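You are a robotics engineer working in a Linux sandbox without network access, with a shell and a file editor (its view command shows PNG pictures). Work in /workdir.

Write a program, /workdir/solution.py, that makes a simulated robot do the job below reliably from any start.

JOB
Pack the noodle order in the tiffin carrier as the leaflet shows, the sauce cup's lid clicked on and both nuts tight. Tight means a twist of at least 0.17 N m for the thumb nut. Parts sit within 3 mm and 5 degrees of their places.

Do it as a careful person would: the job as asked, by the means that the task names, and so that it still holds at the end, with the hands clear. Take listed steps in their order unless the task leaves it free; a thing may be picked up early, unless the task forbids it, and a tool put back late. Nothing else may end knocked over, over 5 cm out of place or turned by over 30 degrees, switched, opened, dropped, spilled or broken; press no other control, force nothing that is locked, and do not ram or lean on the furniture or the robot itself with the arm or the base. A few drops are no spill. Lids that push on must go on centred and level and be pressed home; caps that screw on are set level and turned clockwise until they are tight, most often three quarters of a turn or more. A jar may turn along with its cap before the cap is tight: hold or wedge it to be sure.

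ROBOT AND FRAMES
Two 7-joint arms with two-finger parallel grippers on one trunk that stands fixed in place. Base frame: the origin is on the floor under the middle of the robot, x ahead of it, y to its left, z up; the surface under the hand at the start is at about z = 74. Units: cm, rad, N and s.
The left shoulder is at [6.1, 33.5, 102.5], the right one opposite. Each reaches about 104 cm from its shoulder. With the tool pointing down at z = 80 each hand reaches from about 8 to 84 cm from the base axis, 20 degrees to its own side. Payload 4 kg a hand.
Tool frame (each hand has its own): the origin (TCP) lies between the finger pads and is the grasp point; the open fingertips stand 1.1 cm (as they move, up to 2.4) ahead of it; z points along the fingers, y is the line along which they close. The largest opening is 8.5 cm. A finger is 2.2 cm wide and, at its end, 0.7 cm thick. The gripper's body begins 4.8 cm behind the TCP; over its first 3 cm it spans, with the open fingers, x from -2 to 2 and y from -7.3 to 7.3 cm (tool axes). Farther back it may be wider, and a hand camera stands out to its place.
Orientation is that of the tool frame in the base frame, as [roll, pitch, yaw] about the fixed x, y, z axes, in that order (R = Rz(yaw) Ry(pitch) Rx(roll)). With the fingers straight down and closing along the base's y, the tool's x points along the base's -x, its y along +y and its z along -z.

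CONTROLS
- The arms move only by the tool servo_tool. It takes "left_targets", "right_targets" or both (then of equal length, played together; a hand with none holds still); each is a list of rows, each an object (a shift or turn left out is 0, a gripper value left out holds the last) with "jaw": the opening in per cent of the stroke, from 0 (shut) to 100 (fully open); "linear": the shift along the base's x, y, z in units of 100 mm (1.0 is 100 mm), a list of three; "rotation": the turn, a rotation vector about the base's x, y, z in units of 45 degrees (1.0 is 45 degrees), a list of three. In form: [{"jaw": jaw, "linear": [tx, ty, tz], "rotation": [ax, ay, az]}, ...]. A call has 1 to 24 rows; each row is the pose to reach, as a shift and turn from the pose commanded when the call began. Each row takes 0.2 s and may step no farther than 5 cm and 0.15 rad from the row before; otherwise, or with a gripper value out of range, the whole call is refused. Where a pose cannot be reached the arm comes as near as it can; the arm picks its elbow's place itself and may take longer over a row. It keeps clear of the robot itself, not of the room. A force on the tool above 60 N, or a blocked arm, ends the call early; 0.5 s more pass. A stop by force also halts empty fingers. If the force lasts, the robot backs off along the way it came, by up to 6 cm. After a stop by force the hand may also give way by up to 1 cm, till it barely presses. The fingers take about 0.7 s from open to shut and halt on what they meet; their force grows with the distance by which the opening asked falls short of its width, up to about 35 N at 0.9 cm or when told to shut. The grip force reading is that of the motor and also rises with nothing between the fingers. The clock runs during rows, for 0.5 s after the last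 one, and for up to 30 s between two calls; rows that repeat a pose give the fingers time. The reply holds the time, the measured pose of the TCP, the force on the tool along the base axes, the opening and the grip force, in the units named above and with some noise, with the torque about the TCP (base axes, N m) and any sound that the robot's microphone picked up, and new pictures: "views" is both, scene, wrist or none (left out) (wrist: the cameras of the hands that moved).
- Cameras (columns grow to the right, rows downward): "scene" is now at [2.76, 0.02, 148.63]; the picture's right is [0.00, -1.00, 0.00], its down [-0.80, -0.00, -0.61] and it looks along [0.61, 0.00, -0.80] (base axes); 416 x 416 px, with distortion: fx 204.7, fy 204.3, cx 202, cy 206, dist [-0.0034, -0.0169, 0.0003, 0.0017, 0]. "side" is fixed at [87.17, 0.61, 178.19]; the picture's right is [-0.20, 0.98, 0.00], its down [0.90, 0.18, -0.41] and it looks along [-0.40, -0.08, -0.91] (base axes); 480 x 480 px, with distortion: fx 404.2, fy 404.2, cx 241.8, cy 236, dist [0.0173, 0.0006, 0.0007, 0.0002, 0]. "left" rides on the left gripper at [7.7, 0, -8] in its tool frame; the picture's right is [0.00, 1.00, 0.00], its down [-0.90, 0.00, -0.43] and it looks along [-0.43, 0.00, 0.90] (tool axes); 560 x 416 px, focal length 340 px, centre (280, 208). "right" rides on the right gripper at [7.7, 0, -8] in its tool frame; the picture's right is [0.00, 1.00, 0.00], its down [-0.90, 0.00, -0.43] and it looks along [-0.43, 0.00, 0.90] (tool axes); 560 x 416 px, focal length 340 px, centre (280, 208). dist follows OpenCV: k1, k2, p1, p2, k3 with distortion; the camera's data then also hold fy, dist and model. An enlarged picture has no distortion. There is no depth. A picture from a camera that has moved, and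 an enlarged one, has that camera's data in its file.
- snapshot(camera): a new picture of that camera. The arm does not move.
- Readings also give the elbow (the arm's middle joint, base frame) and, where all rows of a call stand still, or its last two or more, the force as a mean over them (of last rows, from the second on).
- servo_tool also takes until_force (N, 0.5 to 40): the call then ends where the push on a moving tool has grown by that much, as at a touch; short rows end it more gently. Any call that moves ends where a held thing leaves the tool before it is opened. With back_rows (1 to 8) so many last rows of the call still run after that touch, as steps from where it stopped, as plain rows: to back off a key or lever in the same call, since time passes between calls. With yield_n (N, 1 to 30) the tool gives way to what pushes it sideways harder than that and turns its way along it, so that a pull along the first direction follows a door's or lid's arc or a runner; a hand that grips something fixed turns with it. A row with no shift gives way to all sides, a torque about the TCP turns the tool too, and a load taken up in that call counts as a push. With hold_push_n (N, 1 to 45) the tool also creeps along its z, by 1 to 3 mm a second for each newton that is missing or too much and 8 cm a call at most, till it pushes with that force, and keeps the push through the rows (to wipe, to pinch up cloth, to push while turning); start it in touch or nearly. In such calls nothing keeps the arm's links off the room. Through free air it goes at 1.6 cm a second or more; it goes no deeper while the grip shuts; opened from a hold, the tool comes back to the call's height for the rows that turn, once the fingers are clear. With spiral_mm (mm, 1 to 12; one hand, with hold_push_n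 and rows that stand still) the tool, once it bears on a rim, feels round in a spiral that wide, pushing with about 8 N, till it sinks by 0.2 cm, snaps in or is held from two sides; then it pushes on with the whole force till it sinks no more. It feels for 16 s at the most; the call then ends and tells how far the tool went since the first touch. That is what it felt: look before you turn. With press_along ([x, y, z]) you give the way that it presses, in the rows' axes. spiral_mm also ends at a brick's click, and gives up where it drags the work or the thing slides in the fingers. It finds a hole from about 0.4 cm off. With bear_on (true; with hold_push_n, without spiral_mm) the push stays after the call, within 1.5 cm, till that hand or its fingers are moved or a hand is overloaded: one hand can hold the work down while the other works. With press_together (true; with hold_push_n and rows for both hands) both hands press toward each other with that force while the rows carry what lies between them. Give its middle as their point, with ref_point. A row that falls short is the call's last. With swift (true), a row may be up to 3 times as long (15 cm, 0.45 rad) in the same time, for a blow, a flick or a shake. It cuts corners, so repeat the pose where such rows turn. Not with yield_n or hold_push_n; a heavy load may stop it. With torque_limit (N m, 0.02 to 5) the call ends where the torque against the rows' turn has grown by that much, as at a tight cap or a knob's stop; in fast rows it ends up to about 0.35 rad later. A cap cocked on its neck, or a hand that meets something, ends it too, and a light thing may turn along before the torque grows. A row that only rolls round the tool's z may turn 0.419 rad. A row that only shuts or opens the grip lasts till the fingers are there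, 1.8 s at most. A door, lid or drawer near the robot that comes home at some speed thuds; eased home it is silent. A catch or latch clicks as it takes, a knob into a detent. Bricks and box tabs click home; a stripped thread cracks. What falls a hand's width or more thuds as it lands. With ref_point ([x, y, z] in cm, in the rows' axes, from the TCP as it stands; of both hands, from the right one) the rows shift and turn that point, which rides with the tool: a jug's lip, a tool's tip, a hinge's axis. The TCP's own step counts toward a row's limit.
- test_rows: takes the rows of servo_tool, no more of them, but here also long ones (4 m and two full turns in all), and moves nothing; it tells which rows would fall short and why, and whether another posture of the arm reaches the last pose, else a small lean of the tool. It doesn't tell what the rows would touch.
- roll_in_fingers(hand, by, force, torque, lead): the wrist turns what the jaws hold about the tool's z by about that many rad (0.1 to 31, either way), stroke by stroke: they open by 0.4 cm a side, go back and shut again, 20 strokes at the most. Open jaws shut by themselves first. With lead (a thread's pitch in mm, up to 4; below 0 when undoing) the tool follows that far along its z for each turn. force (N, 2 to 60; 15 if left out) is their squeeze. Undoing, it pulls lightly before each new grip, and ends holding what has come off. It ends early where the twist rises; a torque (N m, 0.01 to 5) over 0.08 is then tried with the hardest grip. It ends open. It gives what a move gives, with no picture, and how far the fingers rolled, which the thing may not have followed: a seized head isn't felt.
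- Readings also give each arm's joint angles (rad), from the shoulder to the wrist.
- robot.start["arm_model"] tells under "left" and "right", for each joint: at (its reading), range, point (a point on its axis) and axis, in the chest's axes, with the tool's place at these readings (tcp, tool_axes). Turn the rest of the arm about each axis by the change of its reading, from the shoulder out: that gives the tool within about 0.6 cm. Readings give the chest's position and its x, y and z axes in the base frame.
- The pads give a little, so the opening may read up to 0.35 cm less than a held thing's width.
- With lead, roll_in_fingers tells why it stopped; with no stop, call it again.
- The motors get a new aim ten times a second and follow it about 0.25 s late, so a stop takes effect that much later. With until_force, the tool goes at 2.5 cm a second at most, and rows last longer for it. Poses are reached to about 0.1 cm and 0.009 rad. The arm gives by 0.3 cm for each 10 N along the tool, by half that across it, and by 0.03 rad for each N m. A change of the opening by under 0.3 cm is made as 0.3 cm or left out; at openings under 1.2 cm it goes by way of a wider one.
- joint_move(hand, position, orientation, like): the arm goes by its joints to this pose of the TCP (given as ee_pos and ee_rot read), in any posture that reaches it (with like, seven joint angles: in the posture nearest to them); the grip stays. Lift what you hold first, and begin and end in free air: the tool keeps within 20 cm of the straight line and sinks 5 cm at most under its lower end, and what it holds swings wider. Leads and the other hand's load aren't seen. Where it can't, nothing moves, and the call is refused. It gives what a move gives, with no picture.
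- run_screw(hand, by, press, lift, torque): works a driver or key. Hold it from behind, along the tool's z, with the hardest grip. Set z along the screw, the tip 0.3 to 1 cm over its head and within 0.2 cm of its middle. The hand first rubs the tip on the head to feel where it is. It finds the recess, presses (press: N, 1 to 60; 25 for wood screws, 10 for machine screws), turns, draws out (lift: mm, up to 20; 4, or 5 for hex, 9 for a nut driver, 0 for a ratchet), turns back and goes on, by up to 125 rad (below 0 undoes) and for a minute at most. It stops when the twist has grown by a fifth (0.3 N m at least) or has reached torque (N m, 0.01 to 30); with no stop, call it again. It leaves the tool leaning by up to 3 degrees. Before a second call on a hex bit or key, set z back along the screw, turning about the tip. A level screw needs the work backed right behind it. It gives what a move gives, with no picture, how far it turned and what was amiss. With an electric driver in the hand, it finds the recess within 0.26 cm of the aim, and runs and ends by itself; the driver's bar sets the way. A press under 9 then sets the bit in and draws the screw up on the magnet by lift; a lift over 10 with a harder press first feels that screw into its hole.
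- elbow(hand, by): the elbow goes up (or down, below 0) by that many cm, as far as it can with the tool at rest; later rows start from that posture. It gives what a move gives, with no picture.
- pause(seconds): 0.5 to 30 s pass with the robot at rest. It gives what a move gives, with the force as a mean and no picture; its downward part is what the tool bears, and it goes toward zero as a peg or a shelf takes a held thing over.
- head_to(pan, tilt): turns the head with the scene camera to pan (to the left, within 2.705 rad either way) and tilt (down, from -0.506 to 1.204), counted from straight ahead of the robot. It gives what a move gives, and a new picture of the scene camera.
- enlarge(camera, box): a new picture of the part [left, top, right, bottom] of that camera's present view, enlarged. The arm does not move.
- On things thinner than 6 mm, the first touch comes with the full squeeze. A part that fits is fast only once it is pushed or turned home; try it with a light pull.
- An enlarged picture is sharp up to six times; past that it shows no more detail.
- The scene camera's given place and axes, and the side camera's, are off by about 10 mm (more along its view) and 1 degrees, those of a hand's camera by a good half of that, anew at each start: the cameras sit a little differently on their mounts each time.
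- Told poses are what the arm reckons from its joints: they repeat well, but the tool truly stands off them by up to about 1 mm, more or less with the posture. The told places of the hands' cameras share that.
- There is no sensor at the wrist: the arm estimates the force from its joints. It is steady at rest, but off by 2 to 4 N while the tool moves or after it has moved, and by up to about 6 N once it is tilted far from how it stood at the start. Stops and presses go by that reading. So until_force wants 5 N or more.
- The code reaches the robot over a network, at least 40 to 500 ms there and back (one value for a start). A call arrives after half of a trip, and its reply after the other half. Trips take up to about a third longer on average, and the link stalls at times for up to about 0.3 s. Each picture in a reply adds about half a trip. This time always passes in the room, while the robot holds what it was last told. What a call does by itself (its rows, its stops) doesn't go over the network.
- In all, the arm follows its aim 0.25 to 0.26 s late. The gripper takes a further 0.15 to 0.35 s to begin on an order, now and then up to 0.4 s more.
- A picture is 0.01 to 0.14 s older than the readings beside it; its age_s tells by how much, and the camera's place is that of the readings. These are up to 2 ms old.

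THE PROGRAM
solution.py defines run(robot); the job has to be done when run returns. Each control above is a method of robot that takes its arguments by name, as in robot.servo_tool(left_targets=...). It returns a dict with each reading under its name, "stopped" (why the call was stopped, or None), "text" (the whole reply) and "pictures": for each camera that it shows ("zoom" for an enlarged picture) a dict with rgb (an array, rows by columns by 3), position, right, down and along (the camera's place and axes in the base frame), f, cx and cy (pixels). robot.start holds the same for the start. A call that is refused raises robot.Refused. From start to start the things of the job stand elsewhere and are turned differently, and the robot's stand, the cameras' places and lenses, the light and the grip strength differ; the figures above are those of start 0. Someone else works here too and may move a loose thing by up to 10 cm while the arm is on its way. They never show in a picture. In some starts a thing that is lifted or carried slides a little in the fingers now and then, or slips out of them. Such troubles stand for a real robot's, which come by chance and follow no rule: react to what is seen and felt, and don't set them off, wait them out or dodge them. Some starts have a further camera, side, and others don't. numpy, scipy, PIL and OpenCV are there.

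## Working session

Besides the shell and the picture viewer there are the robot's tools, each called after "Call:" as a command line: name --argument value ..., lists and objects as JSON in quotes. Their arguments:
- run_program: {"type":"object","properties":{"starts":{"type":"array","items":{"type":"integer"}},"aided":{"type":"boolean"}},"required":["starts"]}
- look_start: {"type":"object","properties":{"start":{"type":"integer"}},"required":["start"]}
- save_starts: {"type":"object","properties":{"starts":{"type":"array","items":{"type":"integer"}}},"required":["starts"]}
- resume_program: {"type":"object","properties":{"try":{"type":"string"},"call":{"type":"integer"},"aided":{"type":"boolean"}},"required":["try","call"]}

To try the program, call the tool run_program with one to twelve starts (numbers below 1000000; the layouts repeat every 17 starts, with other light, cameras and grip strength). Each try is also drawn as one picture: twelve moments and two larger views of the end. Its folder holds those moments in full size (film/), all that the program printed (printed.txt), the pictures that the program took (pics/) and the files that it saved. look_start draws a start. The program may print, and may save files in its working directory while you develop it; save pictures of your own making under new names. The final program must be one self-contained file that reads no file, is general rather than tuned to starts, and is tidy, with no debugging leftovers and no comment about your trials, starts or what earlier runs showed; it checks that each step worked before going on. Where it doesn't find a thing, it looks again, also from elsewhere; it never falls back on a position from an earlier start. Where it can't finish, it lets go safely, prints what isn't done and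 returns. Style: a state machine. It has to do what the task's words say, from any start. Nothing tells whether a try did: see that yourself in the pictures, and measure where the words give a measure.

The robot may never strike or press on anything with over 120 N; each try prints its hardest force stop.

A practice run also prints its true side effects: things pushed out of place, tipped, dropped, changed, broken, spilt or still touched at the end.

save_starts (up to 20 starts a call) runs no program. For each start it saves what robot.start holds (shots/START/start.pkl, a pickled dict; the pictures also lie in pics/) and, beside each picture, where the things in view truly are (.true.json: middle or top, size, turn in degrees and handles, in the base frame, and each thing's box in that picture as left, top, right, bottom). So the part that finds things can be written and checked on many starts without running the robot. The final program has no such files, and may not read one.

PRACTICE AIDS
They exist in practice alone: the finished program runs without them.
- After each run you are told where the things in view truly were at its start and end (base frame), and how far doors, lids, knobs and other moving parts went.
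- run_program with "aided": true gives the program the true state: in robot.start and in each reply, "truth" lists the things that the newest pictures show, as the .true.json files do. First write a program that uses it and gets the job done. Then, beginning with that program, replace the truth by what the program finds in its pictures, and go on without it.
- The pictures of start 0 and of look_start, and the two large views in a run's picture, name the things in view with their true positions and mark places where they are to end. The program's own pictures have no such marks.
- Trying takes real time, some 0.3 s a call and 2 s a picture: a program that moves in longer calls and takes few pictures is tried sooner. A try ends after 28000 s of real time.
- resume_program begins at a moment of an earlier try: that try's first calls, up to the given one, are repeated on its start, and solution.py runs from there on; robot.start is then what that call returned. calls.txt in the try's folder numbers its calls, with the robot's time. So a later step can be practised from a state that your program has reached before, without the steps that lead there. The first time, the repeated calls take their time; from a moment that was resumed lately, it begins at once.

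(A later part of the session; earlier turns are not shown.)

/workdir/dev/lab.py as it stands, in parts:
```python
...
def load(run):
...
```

```bash
cd /workdir; cat dev/src/40_parts.py dev/sv.py
```

```text
# ---------------------------------------------------------------- the parts
#
# Each part has its origin in the middle of its underside, z up and x along its length.

TABLE = 74.0
TABLETOP = np.array([(x, y, TABLE) for x in np.arange(40, 86, 1.5) for y in np.arange(-48, 42, 1.5)])
ROD_X, ROD_RADIUS, ROD_TOP = 6.8, 0.298, 19.3
BASE_TOP = 0.83
TIN_RADIUS, TIN_TOP, TIN_FLOOR, TIN_PITCH, EAR_TOP = 5.43, 5.2, 0.7, 4.8, 4.2
BALL_RADIUS, BALL_PITCH = 1.33, 2.54
CUP_TOP, CAP_TOP, NUT_TOP, NEST_TOP = 2.82, 1.0, 1.37, 2.9
BAR_TOP, GRIP_AXIS = 2.1, 6.22
LID_SEAT, HANDLE_SEAT = 15.0, 15.95
NUT_START, NUT_SEAT, THREAD_PITCH = 18.65, 18.05, 0.1
BOARD_TOP = 0.8
LYING = Pose((0, 6.19, 1.36), turned([rad(95.3), 0, 0]))     # the handle on its side, its grip over the origin

# Colours as View.tone gives them, and by how much they vary.
COLOURS = {
    'green': ((-0.24, -0.17, -0.33), (0.15, 0.13, 0.45)),
    'yellow': ((0.16, -0.50, -0.25), (0.08, 0.25, 0.35)),
    'red': ((0.48, -0.04, -0.75), (0.27, 0.09, 0.40)),
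    'wood': ((0.26, -0.16, -0.40), (0.11, 0.10, 0.35)),
    'meat': ((0.12, -0.13, 0.00), (0.05, 0.06, 0.40)),
    'noodle': ((0.20, -0.65, 0.00), (0.08, 0.20, 0.45)),
    'sauce': ((0.68, -0.26, -0.40), (0.30, 0.26, 0.40)),
    'orange': ((0.41, -0.47, 0.10), (0.15, 0.30, 0.30)),
    'cream': ((0.02, -0.09, 0.47), (0.07, 0.08, 0.20)),
    'white': ((0.02, -0.04, 0.42), (0.06, 0.06, 0.25)),
    'black': ((0.00, 0.00, -0.60), (0.05, 0.06, 0.42)),
    'paper': ((0.05, -0.09, 0.00), (0.03, 0.04, 0.30)),
}


def rim_outline(eye):
    return np.vstack([flank(ring((0, 0, 5.05), 5.28, 72, s), s * 0.147, eye) for s in SIDES])


def ear_outline(eye):
    ears = np.vstack([e for s in SIDES for e in (ring((s * ROD_X, 0, EAR_TOP), 0.45, 20),
                                                 tab(s, 5.9, 7.87, 1.05, EAR_TOP, 0.3, 8, eye))])
    return ears[~behind_drum(ears[:, :3], eye, 5.5, 5.3)]


def tin_outline(eye):
    return np.vstack([rim_outline(eye), ear_outline(eye)])


def rod_outline(eye, side, low, high, count):
    rod = line((side * ROD_X, 0, low), (side * ROD_X, 0, high), count)
    return np.vstack([flank(rod, s * ROD_RADIUS, eye) for s in SIDES])


def tip_outline(eye, side, length):
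    axis = vec(side * ROD_X, 0, 0)
    chamfer = lathe([(ROD_RADIUS, ROD_TOP - length), (ROD_RADIUS, ROD_TOP - 0.17), (0.2, ROD_TOP)], 24, eye - axis)
    end = np.vstack([ring((0, 0, ROD_TOP), 0.2, 16), chamfer[chamfer[:, 2] > ROD_TOP - 0.2]])
    return np.vstack([shifted(end, *axis), rod_outline(eye, side, ROD_TOP - length, ROD_TOP - 0.2, 14)])


def base_outline(eye):
    return np.vstack([ring((0, 0, BASE_TOP), 5.58, 48)] + [tab(s, 5.7, 8.08, 1.27, 0.78, 0.7, 5, eye) for s in SIDES])


def frame_outline(eye):
    return np.vstack([base_outline(eye)] + [rod_outline(eye, s, 1.5, 19, 16) for s in SIDES])


def handle_outline(eye):
    bar = np.vstack([e for s in SIDES for e in (ring((s * ROD_X, 0, BAR_TOP), 0.4, 16),
                                                tab(s, 3.6, 8.0, 1.19, BAR_TOP, 0.25, 10, eye))])
    bar = bar[~behind_rod(bar[:, :3], eye, (-3, 0, GRIP_AXIS), (3, 0, GRIP_AXIS), 0.85)]
    grip = line((-2, 0, GRIP_AXIS), (2, 0, GRIP_AXIS), 14)
    return np.vstack([bar] + [flank(grip, s * 0.79, eye) for s in SIDES])


def fallen_outline(eye):
    eye = LYING.inv()(eye)
    far = BAR_TOP - 0.25 * (eye[2] < BAR_TOP)
    edges = [line((-8, y, z), (8, y, z), 20) for y, z in ((1.19, BAR_TOP), (1.19, BAR_TOP - 0.25), (-1.19, far))]
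    for s in SIDES:
        edges += [flank(line((side * 2.93, 0, 2.6), (side * 3.32, 0, 5.2), 10), s * 0.26, eye) for side in SIDES]
        edges += [line((s * x, 1.19, 0), (s * x, 1.19, 1.7), 4) for x in (3.7, 4.3)]
        edges += [line((s * 8, -1.19, far), (s * 8, 1.19, far), 5),
                  flank(line((-2, 0, GRIP_AXIS), (2, 0, GRIP_AXIS), 14), s * 0.79, eye)]
    edges = np.vstack(edges)
    return np.c_[LYING(edges[:, :3]), edges[:, 3:6] @ LYING.R.T, edges[:, 6]]


def lid_rim_outline(eye):
    return lathe([(5.4, 0.57), (5.4, 0.8)], 80, eye)


def lid_outline(eye):
    return np.vstack([lid_rim_outline(eye), lathe([(1.03, 1.15), (1.03, 2.26)], 24, eye, 1)])


def cup_outline(eye):
    wall, sauce = lathe([(2.05, 0), (2.4, 2.7)], 32, eye), ring((0, 0, 2.48), 2.266, 48, 1)
    at_rim = sauce[:, :2] + (eye[:2] - sauce[:, :2]) * (CUP_TOP - 2.48) / max(1.0, eye[2] - 2.48)
    return np.vstack([ring((0, 0, CUP_TOP), 2.45, 48, -1), ring((0, 0, CUP_TOP), 2.31, 48, 1), wall[wall[:, 2] < 1],
                      sauce[np.linalg.norm(at_rim, axis=1) < 2.28]])


def cap_outline(eye):
    return lathe([(2.75, 0), (2.75, 0.85), (2.68, CAP_TOP)], 60, eye)


def nut_outline(eye):
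    return np.vstack([lathe([(1.2, 0), (1.2, 1.27), (1.1, NUT_TOP)], 40, eye, 1), ring((0, 0, NUT_TOP), 0.34, 10, 1)])


def skewer_outline(eye):
    centres = [vec(k * BALL_PITCH, 0, BALL_RADIUS) for k in (-1, 0, 1)]
    circle, pieces = ring((0, 0, 0), BALL_RADIUS, 36, -1), []
    for centre in centres:
        facing = turned(lean_between(UP, unit(eye - centre)))
        pieces.append(np.c_[circle[:, :3] @ facing.T + centre, circle[:, 3:6] @ facing.T, circle[:, 6]])
    ends = np.vstack([line((s * 4.0, 0, BALL_RADIUS), (s * 4.45, 0, BALL_RADIUS), 8) for s in SIDES])
    pieces.append(np.vstack([flank(ends, s * 0.15, eye) for s in SIDES]))
    for (k, edges), (other, centre) in itertools.product(enumerate(pieces), enumerate(centres)):
        if k != other:
            pieces[k] = pieces[k][~behind_rod(pieces[k][:, :3], eye, centre, centre, 1.1 * BALL_RADIUS)]
    return np.vstack(pieces)


def nest_outline(eye):
    return lathe(bun(2.67, NEST_TOP), 48, eye, -1)


def board_outline(eye):
    return np.vstack([tab(s, 0, 10, 4.25, BOARD_TOP, 0, 12, -UP) for s in SIDES])


def leaflet_face(across, up):
    return vec(-9.65 + 13.4 * up, 21 * across, 26.5 * up)


def leaflet_outline(eye):
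    corners = [leaflet_face(*corner) for corner in ((-1, 0.5), (-1, 0), (1, 0), (1, 0.5))]
    return np.vstack([line(a, b, 16) for a, b in zip(corners, corners[1:])])


def leaflet_skin():
    face = [leaflet_face(across, up) for across in np.linspace(-1, 1, 31) for up in np.linspace(0, 1, 22)]
    ends = [leaflet_face(s, up) + vec(back, 0, 0) for s in SIDES for up in np.linspace(0, 1, 22)
            for back in np.arange(1.5, 19.3 * (1 - up) + 1, 1.5)]
    return np.array(face + ends)


def disc(radius, z, x=0.0):
    return np.vstack([ring((x, 0, z), radius * share, count)[:, :3] for share, count in ((0.4, 3), (1, 7))])


class Shape:
    """What is known beforehand of a kind of part.

    Its patches tell where it has which colour, the first of them in its middle; one without is spotted
    by a ring. Its slack tells how far it may lie off level, where it can lie on the board; one that was
    dropped lies looser. A food has a blend of colours in which it stands out.
    """

    def __init__(self, outline, hull, patches=(), cue=None, yaws=(0.0,), slack=(0, 0, 0), skin=None, blend=None):
        self.outline, self.hull, self.patches, self.cue, self.yaws = outline, np.array(hull), patches, cue, yaws
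        self.round, self.blend = len(yaws) == 1, blend
        self.slack = vec(0.4, 0.4, *slack, 0 if self.round else 0.07)
        self.loose = self.slack + (vec(0, 0, 0.2, 0, 0, 0) if blend else vec(0, 0, 0.5, 0.15, 0.15, 0))
        self.skin = skin_of(self.hull) if skin is None else skin
        self.footprint = np.unique(skin_of(self.hull).round(1) * vec(1, 1, 0), axis=0)
        self.radius = float(np.linalg.norm(self.skin[:, :2], axis=1).max())
        self.height = float(self.skin[:, 2].max())

    def jobs(self, views):
        """Its outline paired with each view, in the colours in which that shows best."""
        return [(self.outline, view.blended(self.blend) if self.blend else view) for view in views]


HALF_TURN = np.arange(20) * math.pi / 20
FRAME = Shape(frame_outline, [puck(5.58, 0, BASE_TOP), block((-8.1, -1.3, 0), (8.1, 1.3, 0.8))]
              + [puck(0.3, 0, ROD_TOP, s * ROD_X) for s in SIDES], cue=ring((0, 0, 0.6), 5.58, 24), yaws=HALF_TURN)
TIN = Shape(tin_outline, [puck(TIN_RADIUS, 0, TIN_TOP), block((-7.9, -1.1, 3.9), (7.9, 1.1, EAR_TOP))],
            cue=ring((0, 0, 5.05), 5.28, 24), yaws=HALF_TURN,
            skin=np.vstack([ring((0, 0, z), r, 40)[:, :3] for r, z in ((5.13, 5.1), (5.43, 5.1), (5.3, 3), (5.3, 1))]
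                           + [tab(s, 5.4, 7.9, 1.1, EAR_TOP, 0, 3, -UP)[:, :3] for s in SIDES]))
SKEWER = Shape(skewer_outline, [block((-3.7, -1.3, 0), (3.7, 1.3, 2.6)), block((-4.6, -0.2, 1.1), (4.6, 0.2, 1.5))],
               [(np.vstack([disc(0.7, BALL_RADIUS, k * BALL_PITCH) for k in (-1, 0, 1)]), 'meat')],
               yaws=HALF_TURN, slack=(0.4, 0, 0.15), blend=(2, -2, 0))
NEST = Shape(nest_outline, [puck(2.65, 0, NEST_TOP)], [(disc(1.7, 2.0), 'noodle')], slack=(0.4, 0, 0),
             blend=(0.5, 0.5, -1))
CUP = Shape(cup_outline, [puck(2.46, 0, CUP_TOP)], [(disc(1.2, 2.2), 'sauce')])
CAP = Shape(cap_outline, [puck(2.75, 0, CAP_TOP)], [(disc(1.9, 0.8), 'orange')])
LID = Shape(lid_outline, [puck(5.43, 0, 0.9), puck(1.0, 0, 2.4)],
            [(disc(0.45, 1.9), 'black'), (ring((0, 0, 0.8), 4.2, 12)[:, :3], 'cream')])
HANDLE = Shape(handle_outline, [block((-8, -1.2, 1.8), (8, 1.2, BAR_TOP)), block((-4.6, -1.2, 0), (4.6, 1.2, 1.8)),
                                block((-3.3, -0.8, BAR_TOP), (3.3, 0.8, 7.0))],
               [(line((-2, 0, GRIP_AXIS), (2, 0, GRIP_AXIS), 8)[:, :3], 'wood')], yaws=HALF_TURN)
FALLEN = Shape(fallen_outline, [block((-3.6, -0.8, 0), (3.6, 4.1, 1.6)), block((-8, 4.0, 0), (8, 4.5, 2.4)),
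                                block((-4.3, 4.5, 0), (4.3, 6.3, 2.6))],
               [(line((-2, 0, 0.8), (2, 0, 0.8), 8)[:, :3], 'wood')], yaws=np.r_[HALF_TURN, HALF_TURN + math.pi])
NUT = Shape(nut_outline, [puck(1.2, 0, NUT_TOP)], [(disc(0.7, 0.8), 'black')])
BOARD = Shape(board_outline, [block((-10, -4.25, 0), (10, 4.25, 0.5))],
              [(np.vstack([disc(3, BOARD_TOP, x) for x in (-6, 0, 6)]), 'white')], yaws=HALF_TURN)
LEAFLET = Shape(leaflet_outline, [block((-9.65, -21, 0), (25, 21, 26.5))],
                [(np.array([leaflet_face(a, up) for a in np.linspace(-0.95, 0.95, 10) for up in (0.03, 0.2)]), 'paper')],
                yaws=np.arange(-7, 8) * rad(4), skin=leaflet_skin())


class Part:
    """A thing on the table and where it was last seen."""

    def __init__(self, name, shape, pose=None):
        self.name, self.shape, self.pose = name, shape, pose
        self.packed = False
        self.astray = False      # whether it may have come to lie aslant, or on another thing
        self.screwed = 0.0       # how far a nut has been turned down its rod

    def points(self):
        return self.pose(self.shape.skin)
# survey margins: for each part the score of the true candidate(s) and of the best false, unclashed one
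import os; os.environ['OMP_NUM_THREADS']=os.environ['OPENBLAS_NUM_THREADS']='1'
from lab import *
import lab,pickle,time
from multiprocessing import Pool
cv2.setNumThreads(1)
S=pickle.load(open('/workdir/dev/surveys.pkl','rb'))
N={'frame':'tiffin frame','skewer':'meatball skewer','sauce cup':'chilli sauce cup','handle':'carrying handle','first nut':'thumb nut','board':'serving board','green tin':' tin'}
def one(run):
    V=[view_from(d) for d in S[run]]; L=[]; lab.dbg=lambda *a: L.append(a)
    T={(t['name'],round(t['centre'][0]/3),round(t['centre'][1]/3)):t for v in V for t in v.truth or []}.values()
    sc=Scene(); t0=time.time(); miss=sc.recognise(sc.parts,V); R={}
    for _,name,pose,score,clash in [a for a in L if 'candidate' in a[0]]:
        ts=[t for t in T if t['name'].endswith(N.get(name,name))]
        if not ts: continue
        d=min(norm(pose.p[:2]-t['centre'][:2]) for t in ts); ok=d<(5 if name=='leaflet' else 1.2)
        r=R.setdefault(name,dict(true=[],false=[0],err=0))
        if ok and not clash: r['true'].append(float(score)); r['err']=max(r['err'],d)
        elif not clash: r['false'].append(float(score))
    return run,[m.name for m in miss],R,time.time()-t0
if __name__=='__main__':
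    with Pool(int(os.environ.get('J',4))) as p: out=p.map(one,[r for r in S if len(sys.argv)<2 or any(a in r for a in sys.argv[1:])],1)
    print('missing',[(r[-2:],m) for r,m,_,_ in out if m],'time %.0f'%np.mean([o[3] for o in out]))
    for name in out[0][2]:
        k={'green tin':3,'first nut':2}.get(name,1)
        tr=sorted(((sorted(R[name]['true']+[0]*k)[-k],r[-2:]) for r,_,R,_ in out if name in R)); fa=sorted(((max(R[name]['false']),r[-2:]) for r,_,R,_ in out if name in R),reverse=True)
        print('%-11s true low'%name,' '.join('%.2f(%s)'%x for x in tr[:4]),'med %.2f'%tr[len(tr)//2][0],'| false high',' '.join('%.2f(%s)'%x for x in fa[:3]),'| err %.2f'%max(R[name]['err'] for _,_,R,_ in out if name in R))
```

```bash
cd /workdir; cat dev/src/60_plan.py; cat dev/lab.py
```

```text
# ---------------------------------------------------------------- ways to hold the parts

ALL_ROUND = np.arange(24) * TURN / 24
EITHER_WAY = (0.0, math.pi)
PITCHES = (0.0, 0.35, -0.35, 0.55, -0.55, 0.75, -0.75)


class Grip:
    """A pose of the tool in a part's axes, in which the fingertips reach down to a given point."""

    def __init__(self, point, width, yaw=0.0, pitch=0.0, packs=True):
        axes = rz(yaw) @ DOWN @ turned([0, pitch, 0])
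        tip = vec(-0.65 * np.sign(pitch), 0, tips_ahead(width))
        self.pose = Pose(vec(*point) + 0.45 * abs(math.sin(pitch)) * UP - axes @ tip, axes)
        self.packs = packs
        self.effort = abs(pitch) * (5 if pitch > 0 else 9)      # a low camera sees the part badly

    def rolled(self, angle, height):
        """This grip, swung about a level bar that runs along the part at this height."""
        self.pose = Pose(height * UP, turned([angle, 0, 0])) @ self.pose.up(-height)
        self.effort += 5 * abs(angle)
        return self


class Hold:
    """How a kind of part is held: its width in the fingers, the opening asked, its grips, and how it may slide."""

    def __init__(self, width, squeeze, grips, play):
        self.width, self.squeeze, self.grips, self.play = width, squeeze, grips, vec(*play)
        self.narrow, self.wide = width + 0.95, min(width + 2.3, STROKE)

    def fits(self, arm, force=0.7):
        """Whether the fingers have the part between them."""
        return max(0.12, self.width - 0.45) < arm.opening < self.width + 0.45 and arm.grip_force > force

    def close(self, arm):
        """Shuts the fingers on the part, in small steps on one that is delicate. Tells whether they hold it."""
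        if not self.squeeze:
            arm.grip(0)
            return self.fits(arm)
        for opening in self.squeeze - 0.09 * np.arange(5):
            arm.grip(opening + 0.7, opening + 0.7, opening + 0.7, opening + 0.35)
            arm.grip(opening)
            if self.fits(arm, 1.4):
                return True
        return False


def round_hold(width, squeeze, tips, steepest=0.0):
    grips = [Grip((0, 0, tips), width, 0, pitch, abs(pitch) <= steepest) for pitch in PITCHES]
    return Hold(width, squeeze, grips, (0.3, 0.05, 0.2, 0.01, 0.04, 0))


HOLDS = {
    FRAME: Hold(0.58, 0, [Grip((ROD_X, 0, 14.8), 0.58, s * math.pi / 2, pitch) for pitch in PITCHES[:3] for s in SIDES],
                (0, 0, 0.2, 0.02, 0.04, 0.05)),
    TIN: Hold(0.48, 0, [Grip(5.16 * heading(math.pi / 2 + off) + 2 * UP, 0.48, off + flip, pitch, not (off or pitch))
                        for pitch in PITCHES for off in (0, 0.45, -0.45, 0.9, -0.9) for flip in EITHER_WAY],
              (0.03, 0.02, 0.3, 0.006, 0.04, 0.05)),
    SKEWER: Hold(2.55, 2.5, [Grip((0, 0, 0.95), 2.56, s * 0.32, pitch, not pitch) for pitch in PITCHES for s in SIDES],
                 (0.3, 0.08, 0.2, 0, 0.05, 0.05)),
    HANDLE: Hold(1.57, 0, [Grip((0, 0, 4.4), 1.57, 0, pitch, abs(pitch) < 0.4) for pitch in PITCHES]
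                 + [Grip((0, 0, 4.4), 1.57, packs=abs(roll) < 0.4).rolled(roll, GRIP_AXIS) for roll in PITCHES[1:5]],
                 (0.3, 0.04, 0.2, 0.03, 0.04, 0.01)),
    FALLEN: Hold(7.2, 0, [Grip((0, 0.8 + 0.4 * lean, 0.2), 7.2, -s * math.pi / 2, s * lean, lean > 0.6)
                          for lean in (*PITCHES, 0.95) for s in SIDES], (0,) * 6),
    NEST: round_hold(5.15, 5.04, 1.0), CUP: round_hold(4.8, 4.5, 1.1), CAP: round_hold(5.47, 5.2, 0.2),
    LID: round_hold(2.03, 0, 1.15, 0.35), NUT: round_hold(2.35, 0, 0.3),
}
BY_THE_GRIP = Hold(1.57, 0, [Grip((0, 0, 0.2), 1.57, flip, pitch) for pitch in PITCHES for flip in EITHER_WAY], (0,) * 6)


# ---------------------------------------------------------------- room to move

ENTRY = TABLE + ROD_TOP + 1.3        # the height at which a part passes over the rods


class Body:
    """The room that a hand takes up, with what it carries."""

    def __init__(self, opening, load=None, held=None):
        self.solids = [(gripper_hull(opening), Pose((0, 0, 0)))] + ([(load.hull, held)] if load else [])

    def gap(self, pose, points):
        return min(gap(hull, pose @ offset, points) for hull, offset in self.solids)

    def lowest(self, pose):
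        return min(lowest(hull, pose @ offset) for hull, offset in self.solids)


def route(arm, goal, body, points, floor):
    """Rows that lead up, across with the body above the floor, and down to the goal."""

    def climb(pose, extra, inward):
        """The highest pose in reach above this one, and the nearest one from which to cross."""
        height = pose.p[2] + max(0.0, floor + extra - body.lowest(pose))
        while pose.p[2] < height - 0.01 and arm.stretch(pose.up(1)) > 0.5:
            pose = pose.at_height(min(height, pose.p[2] + 1))
        inwards = -heading(bearing(arm.wrist_of(pose)))
        options = [pose.at_height(height).moved(by * inwards) for by in range(inward, 30)]
        return pose, next((option for option in options if arm.stretch(option) > 0.3), options[0])

    def passable(rows, wanted):
        return all(arm.stretch(row) > -0.2 for row in rows) and all(body.gap(row, points) > wanted for row in rows)

    if norm((goal.p - arm.pose.p)[:2]) < 6 and abs(arm.wound_yaw(goal) - arm.yaw_now()) < 0.4:
        if passable(arm.path([goal], 1.0), min(1.5, body.gap(arm.pose, points), body.gap(goal, points)) - 0.2):
            return arm.path([goal], 2.0)
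    for extra, inward in ((0, 0), (3, 0), (0, 10), (7, 0), (4, 12), (0, 20), (9, 12), (9, 22), (16, 12)):
        (top, start), (over, end) = climb(arm.pose, extra, inward), climb(goal, extra, inward)
        goals = [top, start, end, over, goal]
        wanted = min(1.2, body.gap(top, points) - 0.1, body.gap(over, points) - 0.1)
        crossing = arm.path(goals[:4], 2.0, unwind=end)[len(arm.path(goals[:1], 2.0)) - 1:]
        if passable(crossing, wanted):
            return arm.path(goals, unwind=end)
    raise Setback('the %s arm has no free way' % arm.side)


def viewpoints(arm, target, distance, points):
    """Poses from which the camera has the target in the middle of its picture, each with its awkwardness."""
    body, found = Body(STROKE), []
    for pitch, yaw in itertools.product((0, 0.25, -0.25, 0.5, -0.5), ALL_ROUND):
        axes = rz(yaw) @ DOWN @ turned([0, pitch, 0])
        pose = Pose(target - axes @ CAMERA(vec(0, 0, distance)), axes)
        if arm.margin(pose) > 1.5 and arm.sign * pose.p[1] > FAR_SIDE and body.gap(pose, points) > 3:
            found.append((pose, 4 * abs(pitch) + 0.3 * abs(arm.wound_yaw(pose) - arm.yaw_now())))
    return found


# ---------------------------------------------------------------- planning a carry

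def hover_height(shape, grip, opening):
    """How far above its grip the open hand just clears the part."""
    return shape.height + 0.8 - lowest(finger_hull(opening)[[0, 5]], grip.pose)


class Plan:
    """An arm takes a part that lies at start, by a grip and with an opening, and brings it to target."""

    def __init__(self, arm, part, hold, grip, opening, start, target, packs):
        self.arm, self.part, self.hold, self.grip, self.opening = arm, part, hold, grip, opening
        self.start, self.target, self.packs = start, target, packs


class Planner:
    """Works out how a part is best carried."""

    def __init__(self, arms, scene, part, failures, hold=None):
        self.scene, self.part, self.hold, self.failures = scene, part, hold or HOLDS[part.shape], failures
        self.points = scene.points(part)
        spins = ALL_ROUND if part.shape.round else [0.0] if part.shape is FALLEN else EITHER_WAY
        self.spins = [upright((0, 0, 0), yaw) for yaw in spins]
        self.holders = list(itertools.product(arms, self.hold.grips))
        self.packers = [(arm, grip) for arm, grip in self.holders if grip.packs]
        self.hulls = {opening: gripper_hull(opening) for opening in (self.hold.wide, self.hold.narrow)}
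        self.takes = self.takes_at(part.pose, self.holders) or self.takes_at(part.pose, self.holders, -0.1)

    def cost(self, arm, tool, rise, opening, least_gap):
        """What speaks against coming down to this pose from so much higher."""
        margin = min(arm.margin(tool), arm.margin(tool.up(rise)))
        if margin < 0.8 or arm.sign * tool.p[1] < FAR_SIDE or lowest(self.hulls[opening], tool) < TABLE + 0.1:
            return math.inf
        room = gap(self.hulls[opening], tool, self.points)
        if room < least_gap:
            return math.inf
        failures = sum(arm is failed and norm(pose.p - tool.p) < 4 and np.trace(pose.R.T @ tool.R) > 2.8
                       for failed, pose in self.failures)
        return (0.4 * max(0, 3 - margin) + 0.8 * max(0, 2 - room) + 0.05 * max(0, -arm.sign * tool.p[1])
                + 0.15 * abs(arm.wound_yaw(tool) - math.pi) + 0.7 * (opening == self.hold.narrow)
                + 3 * self.hidden(tool.up(rise)(CAMERA.p), tool.p) + 1.5 * failures)

    def hidden(self, eye, target):
        """How much of the view from the eye to the target is blocked, from 0 to 1."""
        along = (self.points - eye) @ (target - eye) / norm(target - eye) ** 2
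        apart = np.linalg.norm(self.points - eye - along[:, None] * (target - eye), axis=1)
        return min(1.0, np.sum((along > 0) & (along < 0.8) & (apart < 0.8 + 1.7 * along)) / 8)

    def ways(self, pose, holders, rise, openings, least_gap):
        """For each arm and grip that can get there: the cost, the part's pose as they face it, and the opening."""
        ways = {}
        for arm, grip in holders:
            best = min(((self.cost(arm, pose @ spin @ grip.pose, rise(grip), opening, least_gap), pose @ spin, opening)
                        for spin in self.spins for opening in openings), key=lambda way: way[0])
            if best[0] < math.inf:
                ways[arm, grip] = best
        return ways

    def takes_at(self, pose, holders, least_gap=0.3):
        return self.ways(pose, holders, lambda grip: hover_height(self.part.shape, grip, self.hold.wide),
                         (self.hold.wide, self.hold.narrow), least_gap)

    def carry(self, takes, places, packs):
        """The cheapest plan that joins one of the takes to one of the places."""
        holders = [holder for holder in takes if holder in places]
        if not holders:
            return None
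        arm, grip = best = min(holders, key=lambda holder: takes[holder][0] + places[holder][0] + holder[1].effort)
        return Plan(arm, self.part, self.hold, grip, takes[best][2], takes[best][1], places[best][1], packs)

    def set_down(self, spot, holders):
        return self.carry(self.takes, self.ways(spot, holders, lambda grip: 3, [self.hold.narrow], 0.8), False)

    def spots(self, holders, target):
        """The best free places on the way to the target that the present holders and these can reach."""
        crews = [{arm for arm, _ in crew} for crew in (holders, self.takes)]
        spots = [pose for pose in table_grid(72, 45, 1.5, self.part.shape.yaws[::5])
                 if all(any(arm.spare(pose.p + 10 * UP) > 3 for arm in crew) for crew in crews)]
        spots = [(0.04 * (norm(pose.p - self.part.pose.p) + norm(pose.p - target.p)) - min(room, 6), pose)
                 for pose, room in zip(spots, self.scene.rooms(self.part, spots)) if room > 1.5]
        return [pose for _, pose in sorted(spots, key=lambda entry: entry[0])[:60]]

    def relay(self, holders, target):
        """The plan that lays the part where one of these holders can take it."""
        spots = (spot for spot in self.spots(holders, target) if self.takes_at(spot, holders))
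        return first(self.set_down(spot, self.takes) for spot in spots)

    def pack(self, target, at_once=True):
        """The plan that packs the part, or else one that lays it where it can be taken to be packed."""
        places = self.ways(target, self.packers, lambda grip: ENTRY - target.p[2], [self.hold.narrow], 0.1)
        return at_once and self.carry(self.takes, places, True) or self.relay(places, target)

    def stand_up(self, target):
        """The plan that turns the fallen handle onto its feet, or else one that lays it where that can be done."""
        holders = [holder for holder in self.packers if holder in self.takes]
        plan = first(self.set_down(spot @ LYING.inv(), holders) for spot in self.spots(holders, target))
        return plan or self.relay(self.packers, target)


def table_grid(depth, width, spacing, yaws):
    return [upright((x, y, TABLE), yaw) for x in np.arange(38, depth, spacing)
            for y in np.arange(-width, width, spacing) for yaw in yaws]


class Stations:
    """Rates the places where the frame might stand while it is packed."""

    def __init__(self, arms, scene):
        self.arms, self.scene = arms, scene
        self.points = scene.points(scene.frame, scene.tins[0])
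        self.fingers = finger_hull(HOLDS[TIN].narrow)
        self.shares = vec(*(np.mean([arm.sign * part.pose.p[1] > 0 for part in scene.known()]) for arm in arms))

    def rating(self, pose, least):
        """How well the arms get at a frame that stands so, or None where they have less to spare than this."""
        askew = wrap(pose.yaw - math.pi / 2, math.pi)
        pose = upright(pose.p, math.pi / 2 + askew)
        first_tin = pose @ HOLDS[TIN].grips[0].pose.up(BASE_TOP)
        spots = pose([(ROD_X, 0, 23.3), (-ROD_X, 0, 23.3), (0, 0, 27.5), (0, 5.2, 25)])
        spare = np.array([[arm.spare(spot) for spot in spots] for arm in self.arms])
        needed = min(spare[0, 0], spare[1, 1], spare[:, 2].max())
        if needed < least or abs(askew) > rad(32):
            return None
        room = gap(self.fingers, first_tin, self.points)
        if room < least - 0.4:
            return None
        return min(needed, 2.5) + min(room, 1.5) + float(self.shares @ np.clip(spare, 0, 2).sum(1)) - abs(askew)

    def suits(self):
        return self.rating(self.scene.frame.pose, 0.85) is not None

    def plan(self, failures):
        """The plan that sets the frame at the best of them."""
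        frame = self.scene.frame
        rated = [(self.rating(pose, 1.1), pose) for pose in table_grid(68, 12, 0.7, np.radians((75, 90, 105)))]
        rated = [(rating, pose) for rating, pose in rated if rating is not None]
        rooms = self.scene.rooms(frame, [pose for _, pose in rated])
        stations = [(rating + 2 * min(room, 1.5) + 0.4 * min(room, 5) - 0.03 * norm(pose.p - frame.pose.p), pose)
                    for (rating, pose), room in zip(rated, rooms) if room > 0.7]
        planner = Planner(self.arms, self.scene, frame, failures)
        best = sorted(stations, key=lambda entry: -entry[0])[:40]
        return first(planner.set_down(pose, planner.takes) for _, pose in best)
# offline access to the sources: from lab import *
import glob,pickle,os,sys
_src=''.join(open(f).read() for f in sorted(glob.glob('/workdir/dev/src/*.py')) if '05_debug' not in f)
QUIET=[False]
def dbg(*a):
    if not QUIET[0]: print(*a)
_TAG=['']
def _truth(*a): pass
open('/tmp/all_src.py','w').write(_src)
exec(compile(_src,'/tmp/all_src.py','exec'))
np.set_printoptions(precision=3,suppress=True,linewidth=170)
def load(run):
    path=glob.glob('/workdir/runs/%s*/views.pkl'%run)[0] if not os.path.exists(run) else run
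    out=[]
    with open(path,'rb') as f:
        while True:
            try: d=pickle.load(f)
            except EOFError: break
            v=View(dict(rgb=cv2.imdecode(d['png'],1),f=d['f'],cx=d['c'][0]+.5,cy=d['c'][1]+.5),Pose(*d['tool']),Pose(*d['mount']) if 'mount' in d else CAMERA)
            v.opening=d['opening']
            if d['tag']!='pads': v=v.cover(finger_hull(v.opening),v.tool)
            v.call,v.tag,v.side,v.truth=d['call'],d['tag'],d['side'],d['truth'];out.append(v)
    return out
def overlay(view,items,sc=1,own=False,gamma=1):
    im=cv2.resize(view.rgb[...,::-1].copy(),None,fx=sc,fy=sc,interpolation=cv2.INTER_CUBIC)
    if gamma!=1: im=(255*(im/255.)**gamma).astype('uint8')
    if own: im[cv2.resize(view.clear,None,fx=sc,fy=sc)<.5,2]=110
    for outline,pose in items:
        t=Trace(outline,pose,view,.05)
        for p,pol in zip(t.pixels,t.polarity):
            cv2.circle(im,tuple((((p+.5)*sc-.5)*16).astype(int)),14,{0:(255,0,255),1:(0,255,0),-1:(255,255,0)}[int(pol)],-1,cv2.LINE_AA,4)
    cv2.putText(im,'%s %s'%(getattr(view,'call',''),getattr(view,'tag','')),(3,14),0,.45,(0,255,255),1)
    return im
def sheet(ims,cols=3,out='/workdir/pics/m.png',sc=1):
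    ims=list(ims);h=max(i.shape[0] for i in ims);w=max(i.shape[1] for i in ims)
    M=np.zeros((-(-len(ims)//cols)*h,cols*w,3),np.uint8)
    for k,i in enumerate(ims): M[k//cols*h:k//cols*h+i.shape[0],k%cols*w:k%cols*w+i.shape[1]]=i
    cv2.imwrite(out,cv2.resize(M,None,fx=sc,fy=sc,interpolation=cv2.INTER_AREA))
def view_from(d):
    v=View(dict(rgb=cv2.imdecode(d['png'],1),f=d['f'],cx=d['c'][0]+.5,cy=d['c'][1]+.5),Pose(*d['tool']),Pose(*d['mount']))
    v.opening=d['opening']; v=v.cover(finger_hull(v.opening),v.tool)
    v.call,v.tag,v.side,v.truth,v.run=d['call'],d['tag'],d['side'],d['truth'],d.get('run'); return v
def true_of(v,name):
    t=[t for t in v.truth or [] if t['name']==name]
    return t[0] if t else None
```

```bash
cd /workdir; cat dev/src/20_arm.py; nproc; ls runs | tail -15
```

```text
# ---------------------------------------------------------------- the arms

WRIST = 30.95            # from the wrist's centre to the TCP
UPPER_ARM, FOREARM, REACH = 42.08, 31.43, 72.9
POSTURE = [-0.25, 0.1, 0.0, 1.7, 0.0, 1.35]       # joint angles at rest, with the elbow up
FAR_SIDE = -20           # how far a hand goes over to the other arm's side
CAMERA = Pose([7.69, 0, -8.0], np.array([[0, -0.9027, -0.4302], [1, 0, 0], [0, -0.4302, 0.9027]]))
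PICTURE = (560, 416)
FOCAL = 340.1
FIELD = vec(*PICTURE) / 2 / FOCAL


class Arm:
    """One arm with its gripper and hand camera."""

    def __init__(self, robot, side):
        self.robot, self.side = robot, side
        self.sign = 1 if side == 'left' else -1
        self.shoulder = vec(6.0, self.sign * 33.5, 102.5)
        self.mount, self.pad_jobs, self.calibrated = CAMERA, None, False
        self.sounds = []
        self.read(robot.start)

    def read(self, reply):
        def get(name):
            return reply[self.side + '_' + name]
        self.pose = Pose(get('ee_pos'), Rotation.from_euler('xyz', get('ee_rot')).as_matrix())
        self.force = vec(*reply.get(self.side + '_mean force', get('wrist_force')))  #D
        self.torque = vec(*get('torque'))  #D
        self.opening, self.grip_force = get('opening'), get('gripper_force')
        self.joints = get('joint angles')
        self.elbow = vec(*get('elbow'))
        self.sounds += re.findall(r'heard: (.*)', reply['text'])

    def call(self, control, **arguments):
        try:
            reply = getattr(self.robot, control)(**arguments)
        except self.robot.Refused as refusal:
            dbg('REFUSED', control, refusal)  #D
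            raise Setback('%s was refused: %s' % (control, refusal))
        _x = _note(control, reply)  #D
        self.read(reply)
        _y, _l = yaw_and_lean(self.pose)  #D
        dbg(self.side[0], control[:5], self.pose.p, 'yaw %.1f' % math.degrees(_y), 'lean', np.degrees(_l[:2]), 'F', self.force, 'Tz %.2f' % self.torque[2], 'op', self.opening, reply[self.side + '_gripper_force'], 'q467 %.2f %.2f %.2f q123 %.1f %.1f %.1f sw %.0f' % (self.joints[3], self.joints[5], self.joints[6], *self.joints[:3], math.degrees(self.swivel())), _x.replace('the force on the tool changed by as much as was asked; the commanded pose now lies on the row\'s line, as far along as the tool got', 'TOUCH'))  #D
        return reply

    # ---- what the arm can reach

    def wrist_of(self, pose):
        return pose.p - WRIST * pose.R[:, 2] - self.shoulder

    def wound_yaw(self, pose):
        """The tool's yaw, counted in the one turn that the last joint covers."""
        azimuth = bearing(self.wrist_of(pose))
        return azimuth + (yaw_and_lean(pose)[0] - azimuth) % TURN

    def stretch(self, pose):
        """How much farther the arm could reach at this pose."""
        distance = norm(self.wrist_of(pose))
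        return min(REACH - distance, distance - 30)

    def spare(self, point):
        """How much farther the arm could reach with its TCP at this point and the fingers down."""
        return min(REACH - math.dist(point + WRIST * UP, self.shoulder), self.sign * point[1] - FAR_SIDE)

    def margin(self, pose):
        """Room left at this pose before a joint's end, in cm of reach (10 degrees count as 2 cm)."""
        wrist, spare = self.wrist_of(pose), self.stretch(pose)
        if spare < 0:
            return spare
        distance = norm(wrist)
        bend = math.acos((distance ** 2 + FOREARM ** 2 - UPPER_ARM ** 2) / (2 * distance * FOREARM))
        elevation = math.asin(wrist[2] / distance) - bend
        forearm = heading(bearing(wrist)) * math.cos(elevation) + UP * math.sin(elevation)
        pitch_room = 2.0 - math.acos(float(forearm @ pose.R[:, 2]))
        roll_room = math.pi - 0.25 - abs(self.wound_yaw(pose) - bearing(wrist) - math.pi)
        return min(spare, 11.5 * pitch_room, 11.5 * roll_room)

    def swivel(self):
        """How far the elbow has swung aside from straight up."""
        axis = unit(self.wrist_of(self.pose))
        elbow = self.elbow - self.shoulder
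        top = unit(UP - axis * axis[2])
        return math.atan2(elbow @ np.cross(axis, top), elbow @ top)

    def raise_elbow(self):
        axis = unit(self.wrist_of(self.pose))
        elbow = self.elbow - self.shoulder
        radius = norm(elbow - axis * (elbow @ axis))
        sunk = radius * (1 - math.cos(self.swivel()))
        if sunk > 1.5:
            self.call('elbow', hand=self.side, by=sunk)

    def untangle(self):
        """Where the upper arm has got into a twist, brings it back to the usual posture."""
        if max(abs(self.joints[0]), abs(self.joints[2])) > 1.7:
            self.call('joint_move', hand=self.side, position=list(self.pose.p), like=POSTURE + [self.joints[6]],
                      orientation=list(Rotation.from_matrix(self.pose.R).as_euler('xyz')))

    # ---- moves

    def yaw_now(self):
        guess = bearing(self.wrist_of(self.pose)) + math.pi - self.sign * self.joints[6]
        return guess + wrap(yaw_and_lean(self.pose)[0] - guess)

    def row(self, pose, opening=None):
        row = {'linear': list((pose.p - self.pose.p) / 10),
               'rotation': list(rotvec_of(pose.R @ self.pose.R.T) / (math.pi / 4))}
        return row if opening is None else dict(row, jaw=min(100.0, max(0.0, 100 * opening / STROKE)))

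    def servo(self, rows, **options):
        """One call of these rows. Gives why it was stopped, if it was."""
        return self.call('servo_tool', **{self.side + '_targets': rows}, **options)['stopped'] or ''

    def play(self, poses, jaw=None, **options):
        stopped = self.servo([self.row(poses[0], jaw)] + [self.row(pose) for pose in poses[1:]], **options)
        if 'left the tool' in stopped:
            raise Setback('a part slipped out of the %s hand' % self.side)
        return stopped

    def path(self, goals, step=4.0, turn=0.135, unwind=None):
        """Rows along straight lines through the goals; on the way to unwind, the last joint gets back in its range."""
        rows, p = [], self.pose.p
        yaw, lean = self.yaw_now(), yaw_and_lean(self.pose)[1]
        for goal in goals:
            goal_yaw, goal_lean = yaw_and_lean(goal)
            goal_yaw = self.wound_yaw(goal) if goal is unwind else yaw + wrap(goal_yaw - yaw)
            angle = math.hypot(goal_yaw - yaw, norm(goal_lean - lean)) * 1.04
            count = math.ceil(max(norm(goal.p - p) / step, angle / turn))
            for share in np.arange(1, count + 1) / max(count, 1):
                rows.append(tool_pose(p + share * (goal.p - p), yaw + share * (goal_yaw - yaw),
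                                      lean + share * (goal_lean - lean)))
            p, yaw, lean = goal.p, goal_yaw, goal_lean
        return rows + [goals[-1]]

    def follow(self, rows, jaw=None):
        """Goes through free air; a stop or a shortfall is a setback."""
        while rows:
            size = math.ceil(len(rows) / math.ceil(len(rows) / 24))
            batch, rows = rows[:size], rows[size:]
            stopped, jaw = self.play(batch, jaw), None
            if not stopped and not self.stands_at(batch[-1]):
                stopped = self.play(self.path(batch[-1:])[:24])
            if stopped:
                raise Bump('the %s arm was stopped: %s' % (self.side, stopped))
            if not self.stands_at(batch[-1]):
                raise Setback('the %s arm fell short' % self.side)

    def move(self, *goals, step=2.0):
        self.follow(self.path(goals, step))

    def stands_at(self, goal):
        return norm(self.pose.p - goal.p) < 0.6 and norm(rotvec_of(self.pose.R @ goal.R.T)) < 0.04

    def lower(self, point, force=6, axis=UP, step=1.0):
        """Brings the TCP down the axis to the point, without turning, or to what it meets. Gives the way left."""
        left = float((self.pose.p - point) @ axis)
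        for _ in range(4):
            heights = np.linspace(left, 0, min(22, math.ceil(abs(left) / step)) + 1)[1:]
            stopped = self.play([Pose(point + h * axis, self.pose.R) for h in (*heights, 0)], until_force=force)
            before, left = left, float((self.pose.p - point) @ axis)
            if not stopped or before - left < 0.25 or left < 0.1:
                break
        return left

    def grip(self, *openings, at=None):
        """Brings the fingers to one opening after another, where they are or at a pose close by."""
        for stages in (openings, openings[-1:]):
            if not self.servo([self.row(at or self.pose, opening) for opening in stages + stages[-1:] * 3]):
                break

    def twist(self, angle, pitch, torque):
        """Screws down what it holds by one stroke and lets go. Gives the turn made and whether the torque was met."""
        before = self.yaw_now()
        reply = self.call('roll_in_fingers', hand=self.side, by=angle, force=40, lead=10 * pitch, torque=torque)
        firm = bool(re.search('stopped:.*(torque asked for|turns too hard)', reply['text']))
        if not firm and 'stopped:' in reply['text']:
            raise Setback('the %s hand could not finish its twist' % self.side)
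        return before - self.yaw_now(), firm

    # ---- pictures

    def view_of(self, picture):
        view = View(picture, self.pose, self.mount)
        _keep(view, self.side, self.opening)  #D
        return view

    def snapshot(self):
        reply = self.robot.snapshot(camera=self.side)
        _note('snapshot', reply)  #D
        return self.view_of(reply['pictures'][self.side]).cover(finger_hull(self.opening), self.pose)

    def measure_pads(self):
        """Finds how the camera sits on the hand from pictures of the finger pads."""
        _TAG[0] = 'pads'  #D
        self.grip(0)
        shut = self.enlarge(vec(280, 297), 180)
        self.grip(STROKE)
        opened = [self.enlarge(vec(column, 326), 220) for column in (130, 430)]
        self.mount, self.pad_jobs, share = mount_from_pads(shut, opened)
        dbg('   pads %.2f' % share)  #D
        _TAG[0] = 'survey'  #D

    def pixels(self, points):
        q = (self.pose @ self.mount).inv()(points)
        return vec(*PICTURE) / 2 + FOCAL * q[..., :2] / np.maximum(q[..., 2:], 0.1)

    def enlarge(self, centre, width):
        width = min(max(width, PICTURE[0] / 6), PICTURE[0])
        half = vec(*PICTURE) * width / PICTURE[0] / 2
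        centre = np.clip(centre, half, vec(*PICTURE) - half)
        reply = self.robot.enlarge(camera=self.side, box=[int(round(v)) for v in (*(centre - half), *(centre + half))])
        _note('enlarge', reply)  #D
        return self.view_of(reply['pictures']['zoom'])

    def zoom(self, points, border=8):
        """An enlarged picture that just holds these points."""
        pixels = np.clip(self.pixels(points), 0, PICTURE)
        low, high = pixels.min(0) - border, pixels.max(0) + border
        view = self.enlarge((low + high) / 2, max((high - low) * vec(1, PICTURE[0] / PICTURE[1])))
        return view.cover(finger_hull(self.opening), self.pose)

2
036_start68
037_start69
037_start70
037_start71
037_start73
037_start75
037_start77
037_start79
037_start80
037_start81
037_start85
038_start5
038_start69
038_start75
038_start80
```

```bash
cd /workdir/dev; sed -i 's/for _,name,pose,score,clash in/for _,name,fallen,pose,score,clash in/' sv.py; ./py -c "
import pickle
S=pickle.load(open('surveys.pkl','rb')); print(list(S))"; time J=2 ./py sv.py start60 start61 start62 start63 start64 start65
```

```text
['028_start0', '028_start10', '028_start13', '028_start16', '028_start2', '028_start3', '028_start4', '028_start5', '028_start6', '028_start7', '028_start8', '028_start9', '030_start34', '030_start38', '030_start40', '030_start47', '030_start50', '030_start7', '031_start35', '031_start36', '031_start37', '031_start39', '031_start42', '031_start43', '031_start44', '031_start45', '031_start46', '031_start48', '031_start49', '031_start51', '036_start55', '036_start57', '036_start58', '036_start60', '036_start61', '036_start62', '036_start63', '036_start64', '036_start65', '036_start66', '036_start67', '036_start68']
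missing [] time 17
tiffin lid  true low 0.65(62) 0.69(63) 0.81(65) 0.88(64) med 0.88 | false high 0.00(65) 0.00(64) 0.00(63) | err 0.38
green tin   true low 0.59(63) 0.66(62) 0.70(64) 0.73(60) med 0.73 | false high 0.23(65) 0.23(63) 0.21(61) | err 0.59
frame       true low 0.45(62) 0.52(63) 0.60(64) 0.63(60) med 0.63 | false high 0.32(65) 0.23(60) 0.22(64) | err 0.31
leaflet     true low 0.40(62) 0.56(63) 0.59(60) 0.62(61) med 0.62 | false high 0.00(65) 0.00(64) 0.00(63) | err 1.20
handle      true low 0.51(62) 0.55(60) 0.58(63) 0.59(65) med 0.59 | false high 0.35(65) 0.35(62) 0.35(61) | err 0.76
sauce cup   true low 0.68(65) 0.69(62) 0.74(61) 0.74(63) med 0.74 | false high 0.41(60) 0.33(62) 0.29(61) | err 0.46
cup lid     true low 0.72(63) 0.84(65) 0.85(61) 0.85(62) med 0.85 | false high 0.35(63) 0.31(65) 0.30(64) | err 0.41
noodle nest true low 0.61(62) 0.74(64) 0.77(60) 0.81(63) med 0.81 | false high 0.00(65) 0.00(64) 0.00(63) | err 0.40
skewer      true low 0.40(63) 0.58(62) 0.59(60) 0.65(65) med 0.65 | false high 0.10(65) 0.10(64) 0.08(62) | err 0.41
first nut   true low 0.53(62) 0.59(64) 0.68(63) 0.69(60) med 0.69 | false high 0.36(64) 0.36(63) 0.35(62) | err 0.27
board       true low 0.55(61) 0.57(62) 0.59(64) 0.60(63) med 0.60 | false high 0.41(65) 0.41(64) 0.37(61) | err 0.71
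real	0m51.963s
user	1m41.318s
sys	0m1.030s
```

```bash
cd /workdir; for r in 037_start70 038_start69 038_start5 038_start75 037_start80; do echo "== $r"; grep -n "== \|SETBACK\|REST\|GOT" runs/$r/log.txt | grep -n "FIND\|EXAM\|SETBACK\|REST\|GOT\|SURVEY" | cut -c1-170 | head -14; done
```

```text
== 037_start70
2:5:   3   12.9 == SURVEY  wall 9
9:102:  59  114.2 SETBACK a part slipped out of the right hand
12:109:  63  122.5 == FIND frame wall 156
18:135:  79  156.1 == FIND frame wall 198
24:163:  95  188.8 == FIND frame wall 239
30:191: 111  221.0 == FIND frame wall 281
72:541: 291  464.9 SETBACK a part slipped out of the right hand
75:548: 295  471.5 == FIND sauce cup wall 654
76:554: 301  480.8 == SURVEY sauce cup wall 665
81:613: 326  535.2 SETBACK the sauce cup is not where it was
84:620: 330  543.4 == FIND sauce cup wall 735
89:643: 340  559.4 SETBACK the sauce cup is not where it was
92:650: 344  567.2 == FIND sauce cup wall 760
93:663: 351  581.2 == SURVEY sauce cup wall 774
== 038_start69
2:5:   3   13.0 == SURVEY  wall 9
10:101:  55  122.1 GOT handle rounds 2
11:105:  59  131.9 REST drop carrying handle [([62.8, 26.1, 78.9], -98.0, 22)]
12:106:  59  131.9 SETBACK dropped for practice
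15:113:  63  139.4 == FIND handle wall 168
16:128:  69  152.3 == SURVEY handle wall 186
18:191:  87  187.9 == EXAMINE handle wall 241
19:197:  93  218.7 SETBACK the handle is not where it was
22:203:  96  224.9 == FIND handle wall 277
24:217: 100  230.8 == EXAMINE handle wall 284
25:223: 106  243.9 SETBACK the handle is not where it was
28:229: 109  250.2 == FIND handle wall 303
29:253: 115  260.7 == SURVEY handle wall 318
31:315: 134  290.6 == EXAMINE handle wall 367
== 038_start5
2:6:   4   20.3 == SURVEY  wall 16
10:93:  55  107.3 GOT handle rounds 2
11:97:  59  114.1 REST drop carrying handle [([50.5, 30.9, 75.1], 39.0, 96)]
12:98:  59  114.1 SETBACK dropped for practice
15:105:  63  120.1 == FIND handle wall 156
17:111:  67  125.6 == EXAMINE handle wall 164
26:150:  92  173.4 GOT handle rounds 3
27:155:  97  183.4 REST drop carrying handle [([56.5, 18.2, 81.0], -85.0, 0)]
28:156:  97  183.4 SETBACK dropped for practice
31:163: 101  189.7 == FIND handle wall 235
32:177: 107  198.8 == SURVEY handle wall 249
34:232: 126  229.5 == EXAMINE handle wall 300
35:238: 132  255.2 SETBACK the handle is not where it was
38:244: 135  260.7 == FIND handle wall 325
== 038_start75
2:6:   4   20.3 == SURVEY  wall 18
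10:104:  57  118.9 GOT handle rounds 2
11:108:  61  126.4 REST drop carrying handle [([63.2, 16.8, 81.0], 97.0, 0)]
12:109:  61  126.4 SETBACK dropped for practice
15:116:  65  133.4 == FIND handle wall 167
16:134:  72  146.8 == SURVEY handle wall 186
18:195:  91  179.4 == EXAMINE handle wall 239
19:201:  97  210.1 SETBACK the handle is not where it was
22:207: 100  215.6 == FIND handle wall 274
24:221: 104  220.8 == EXAMINE handle wall 281
25:227: 110  232.4 SETBACK the handle is not where it was
28:233: 113  237.6 == FIND handle wall 298
29:257: 119  247.0 == SURVEY handle wall 311
31:378: 158  324.5 == EXAMINE handle wall 439
== 037_start80
2:7:   5   27.6 == SURVEY  wall 19
10:105:  65  137.3 == FIND frame wall 167
71:487: 279  462.5 SETBACK a part slipped out of the left hand
74:494: 283  470.1 == FIND handle wall 639
75:505: 290  487.5 == SURVEY handle wall 660
80:635: 361  675.8 SETBACK the handle is not where it was
83:642: 365  683.4 == FIND handle wall 904
88:665: 378  705.2 SETBACK the handle is not where it was
91:672: 382  713.0 == FIND handle wall 935
92:687: 389  726.3 == SURVEY handle wall 950
94:802: 450  860.9 == FIND handle wall 1154
95:803: 450  860.9 == SURVEY handle wall 1154
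```

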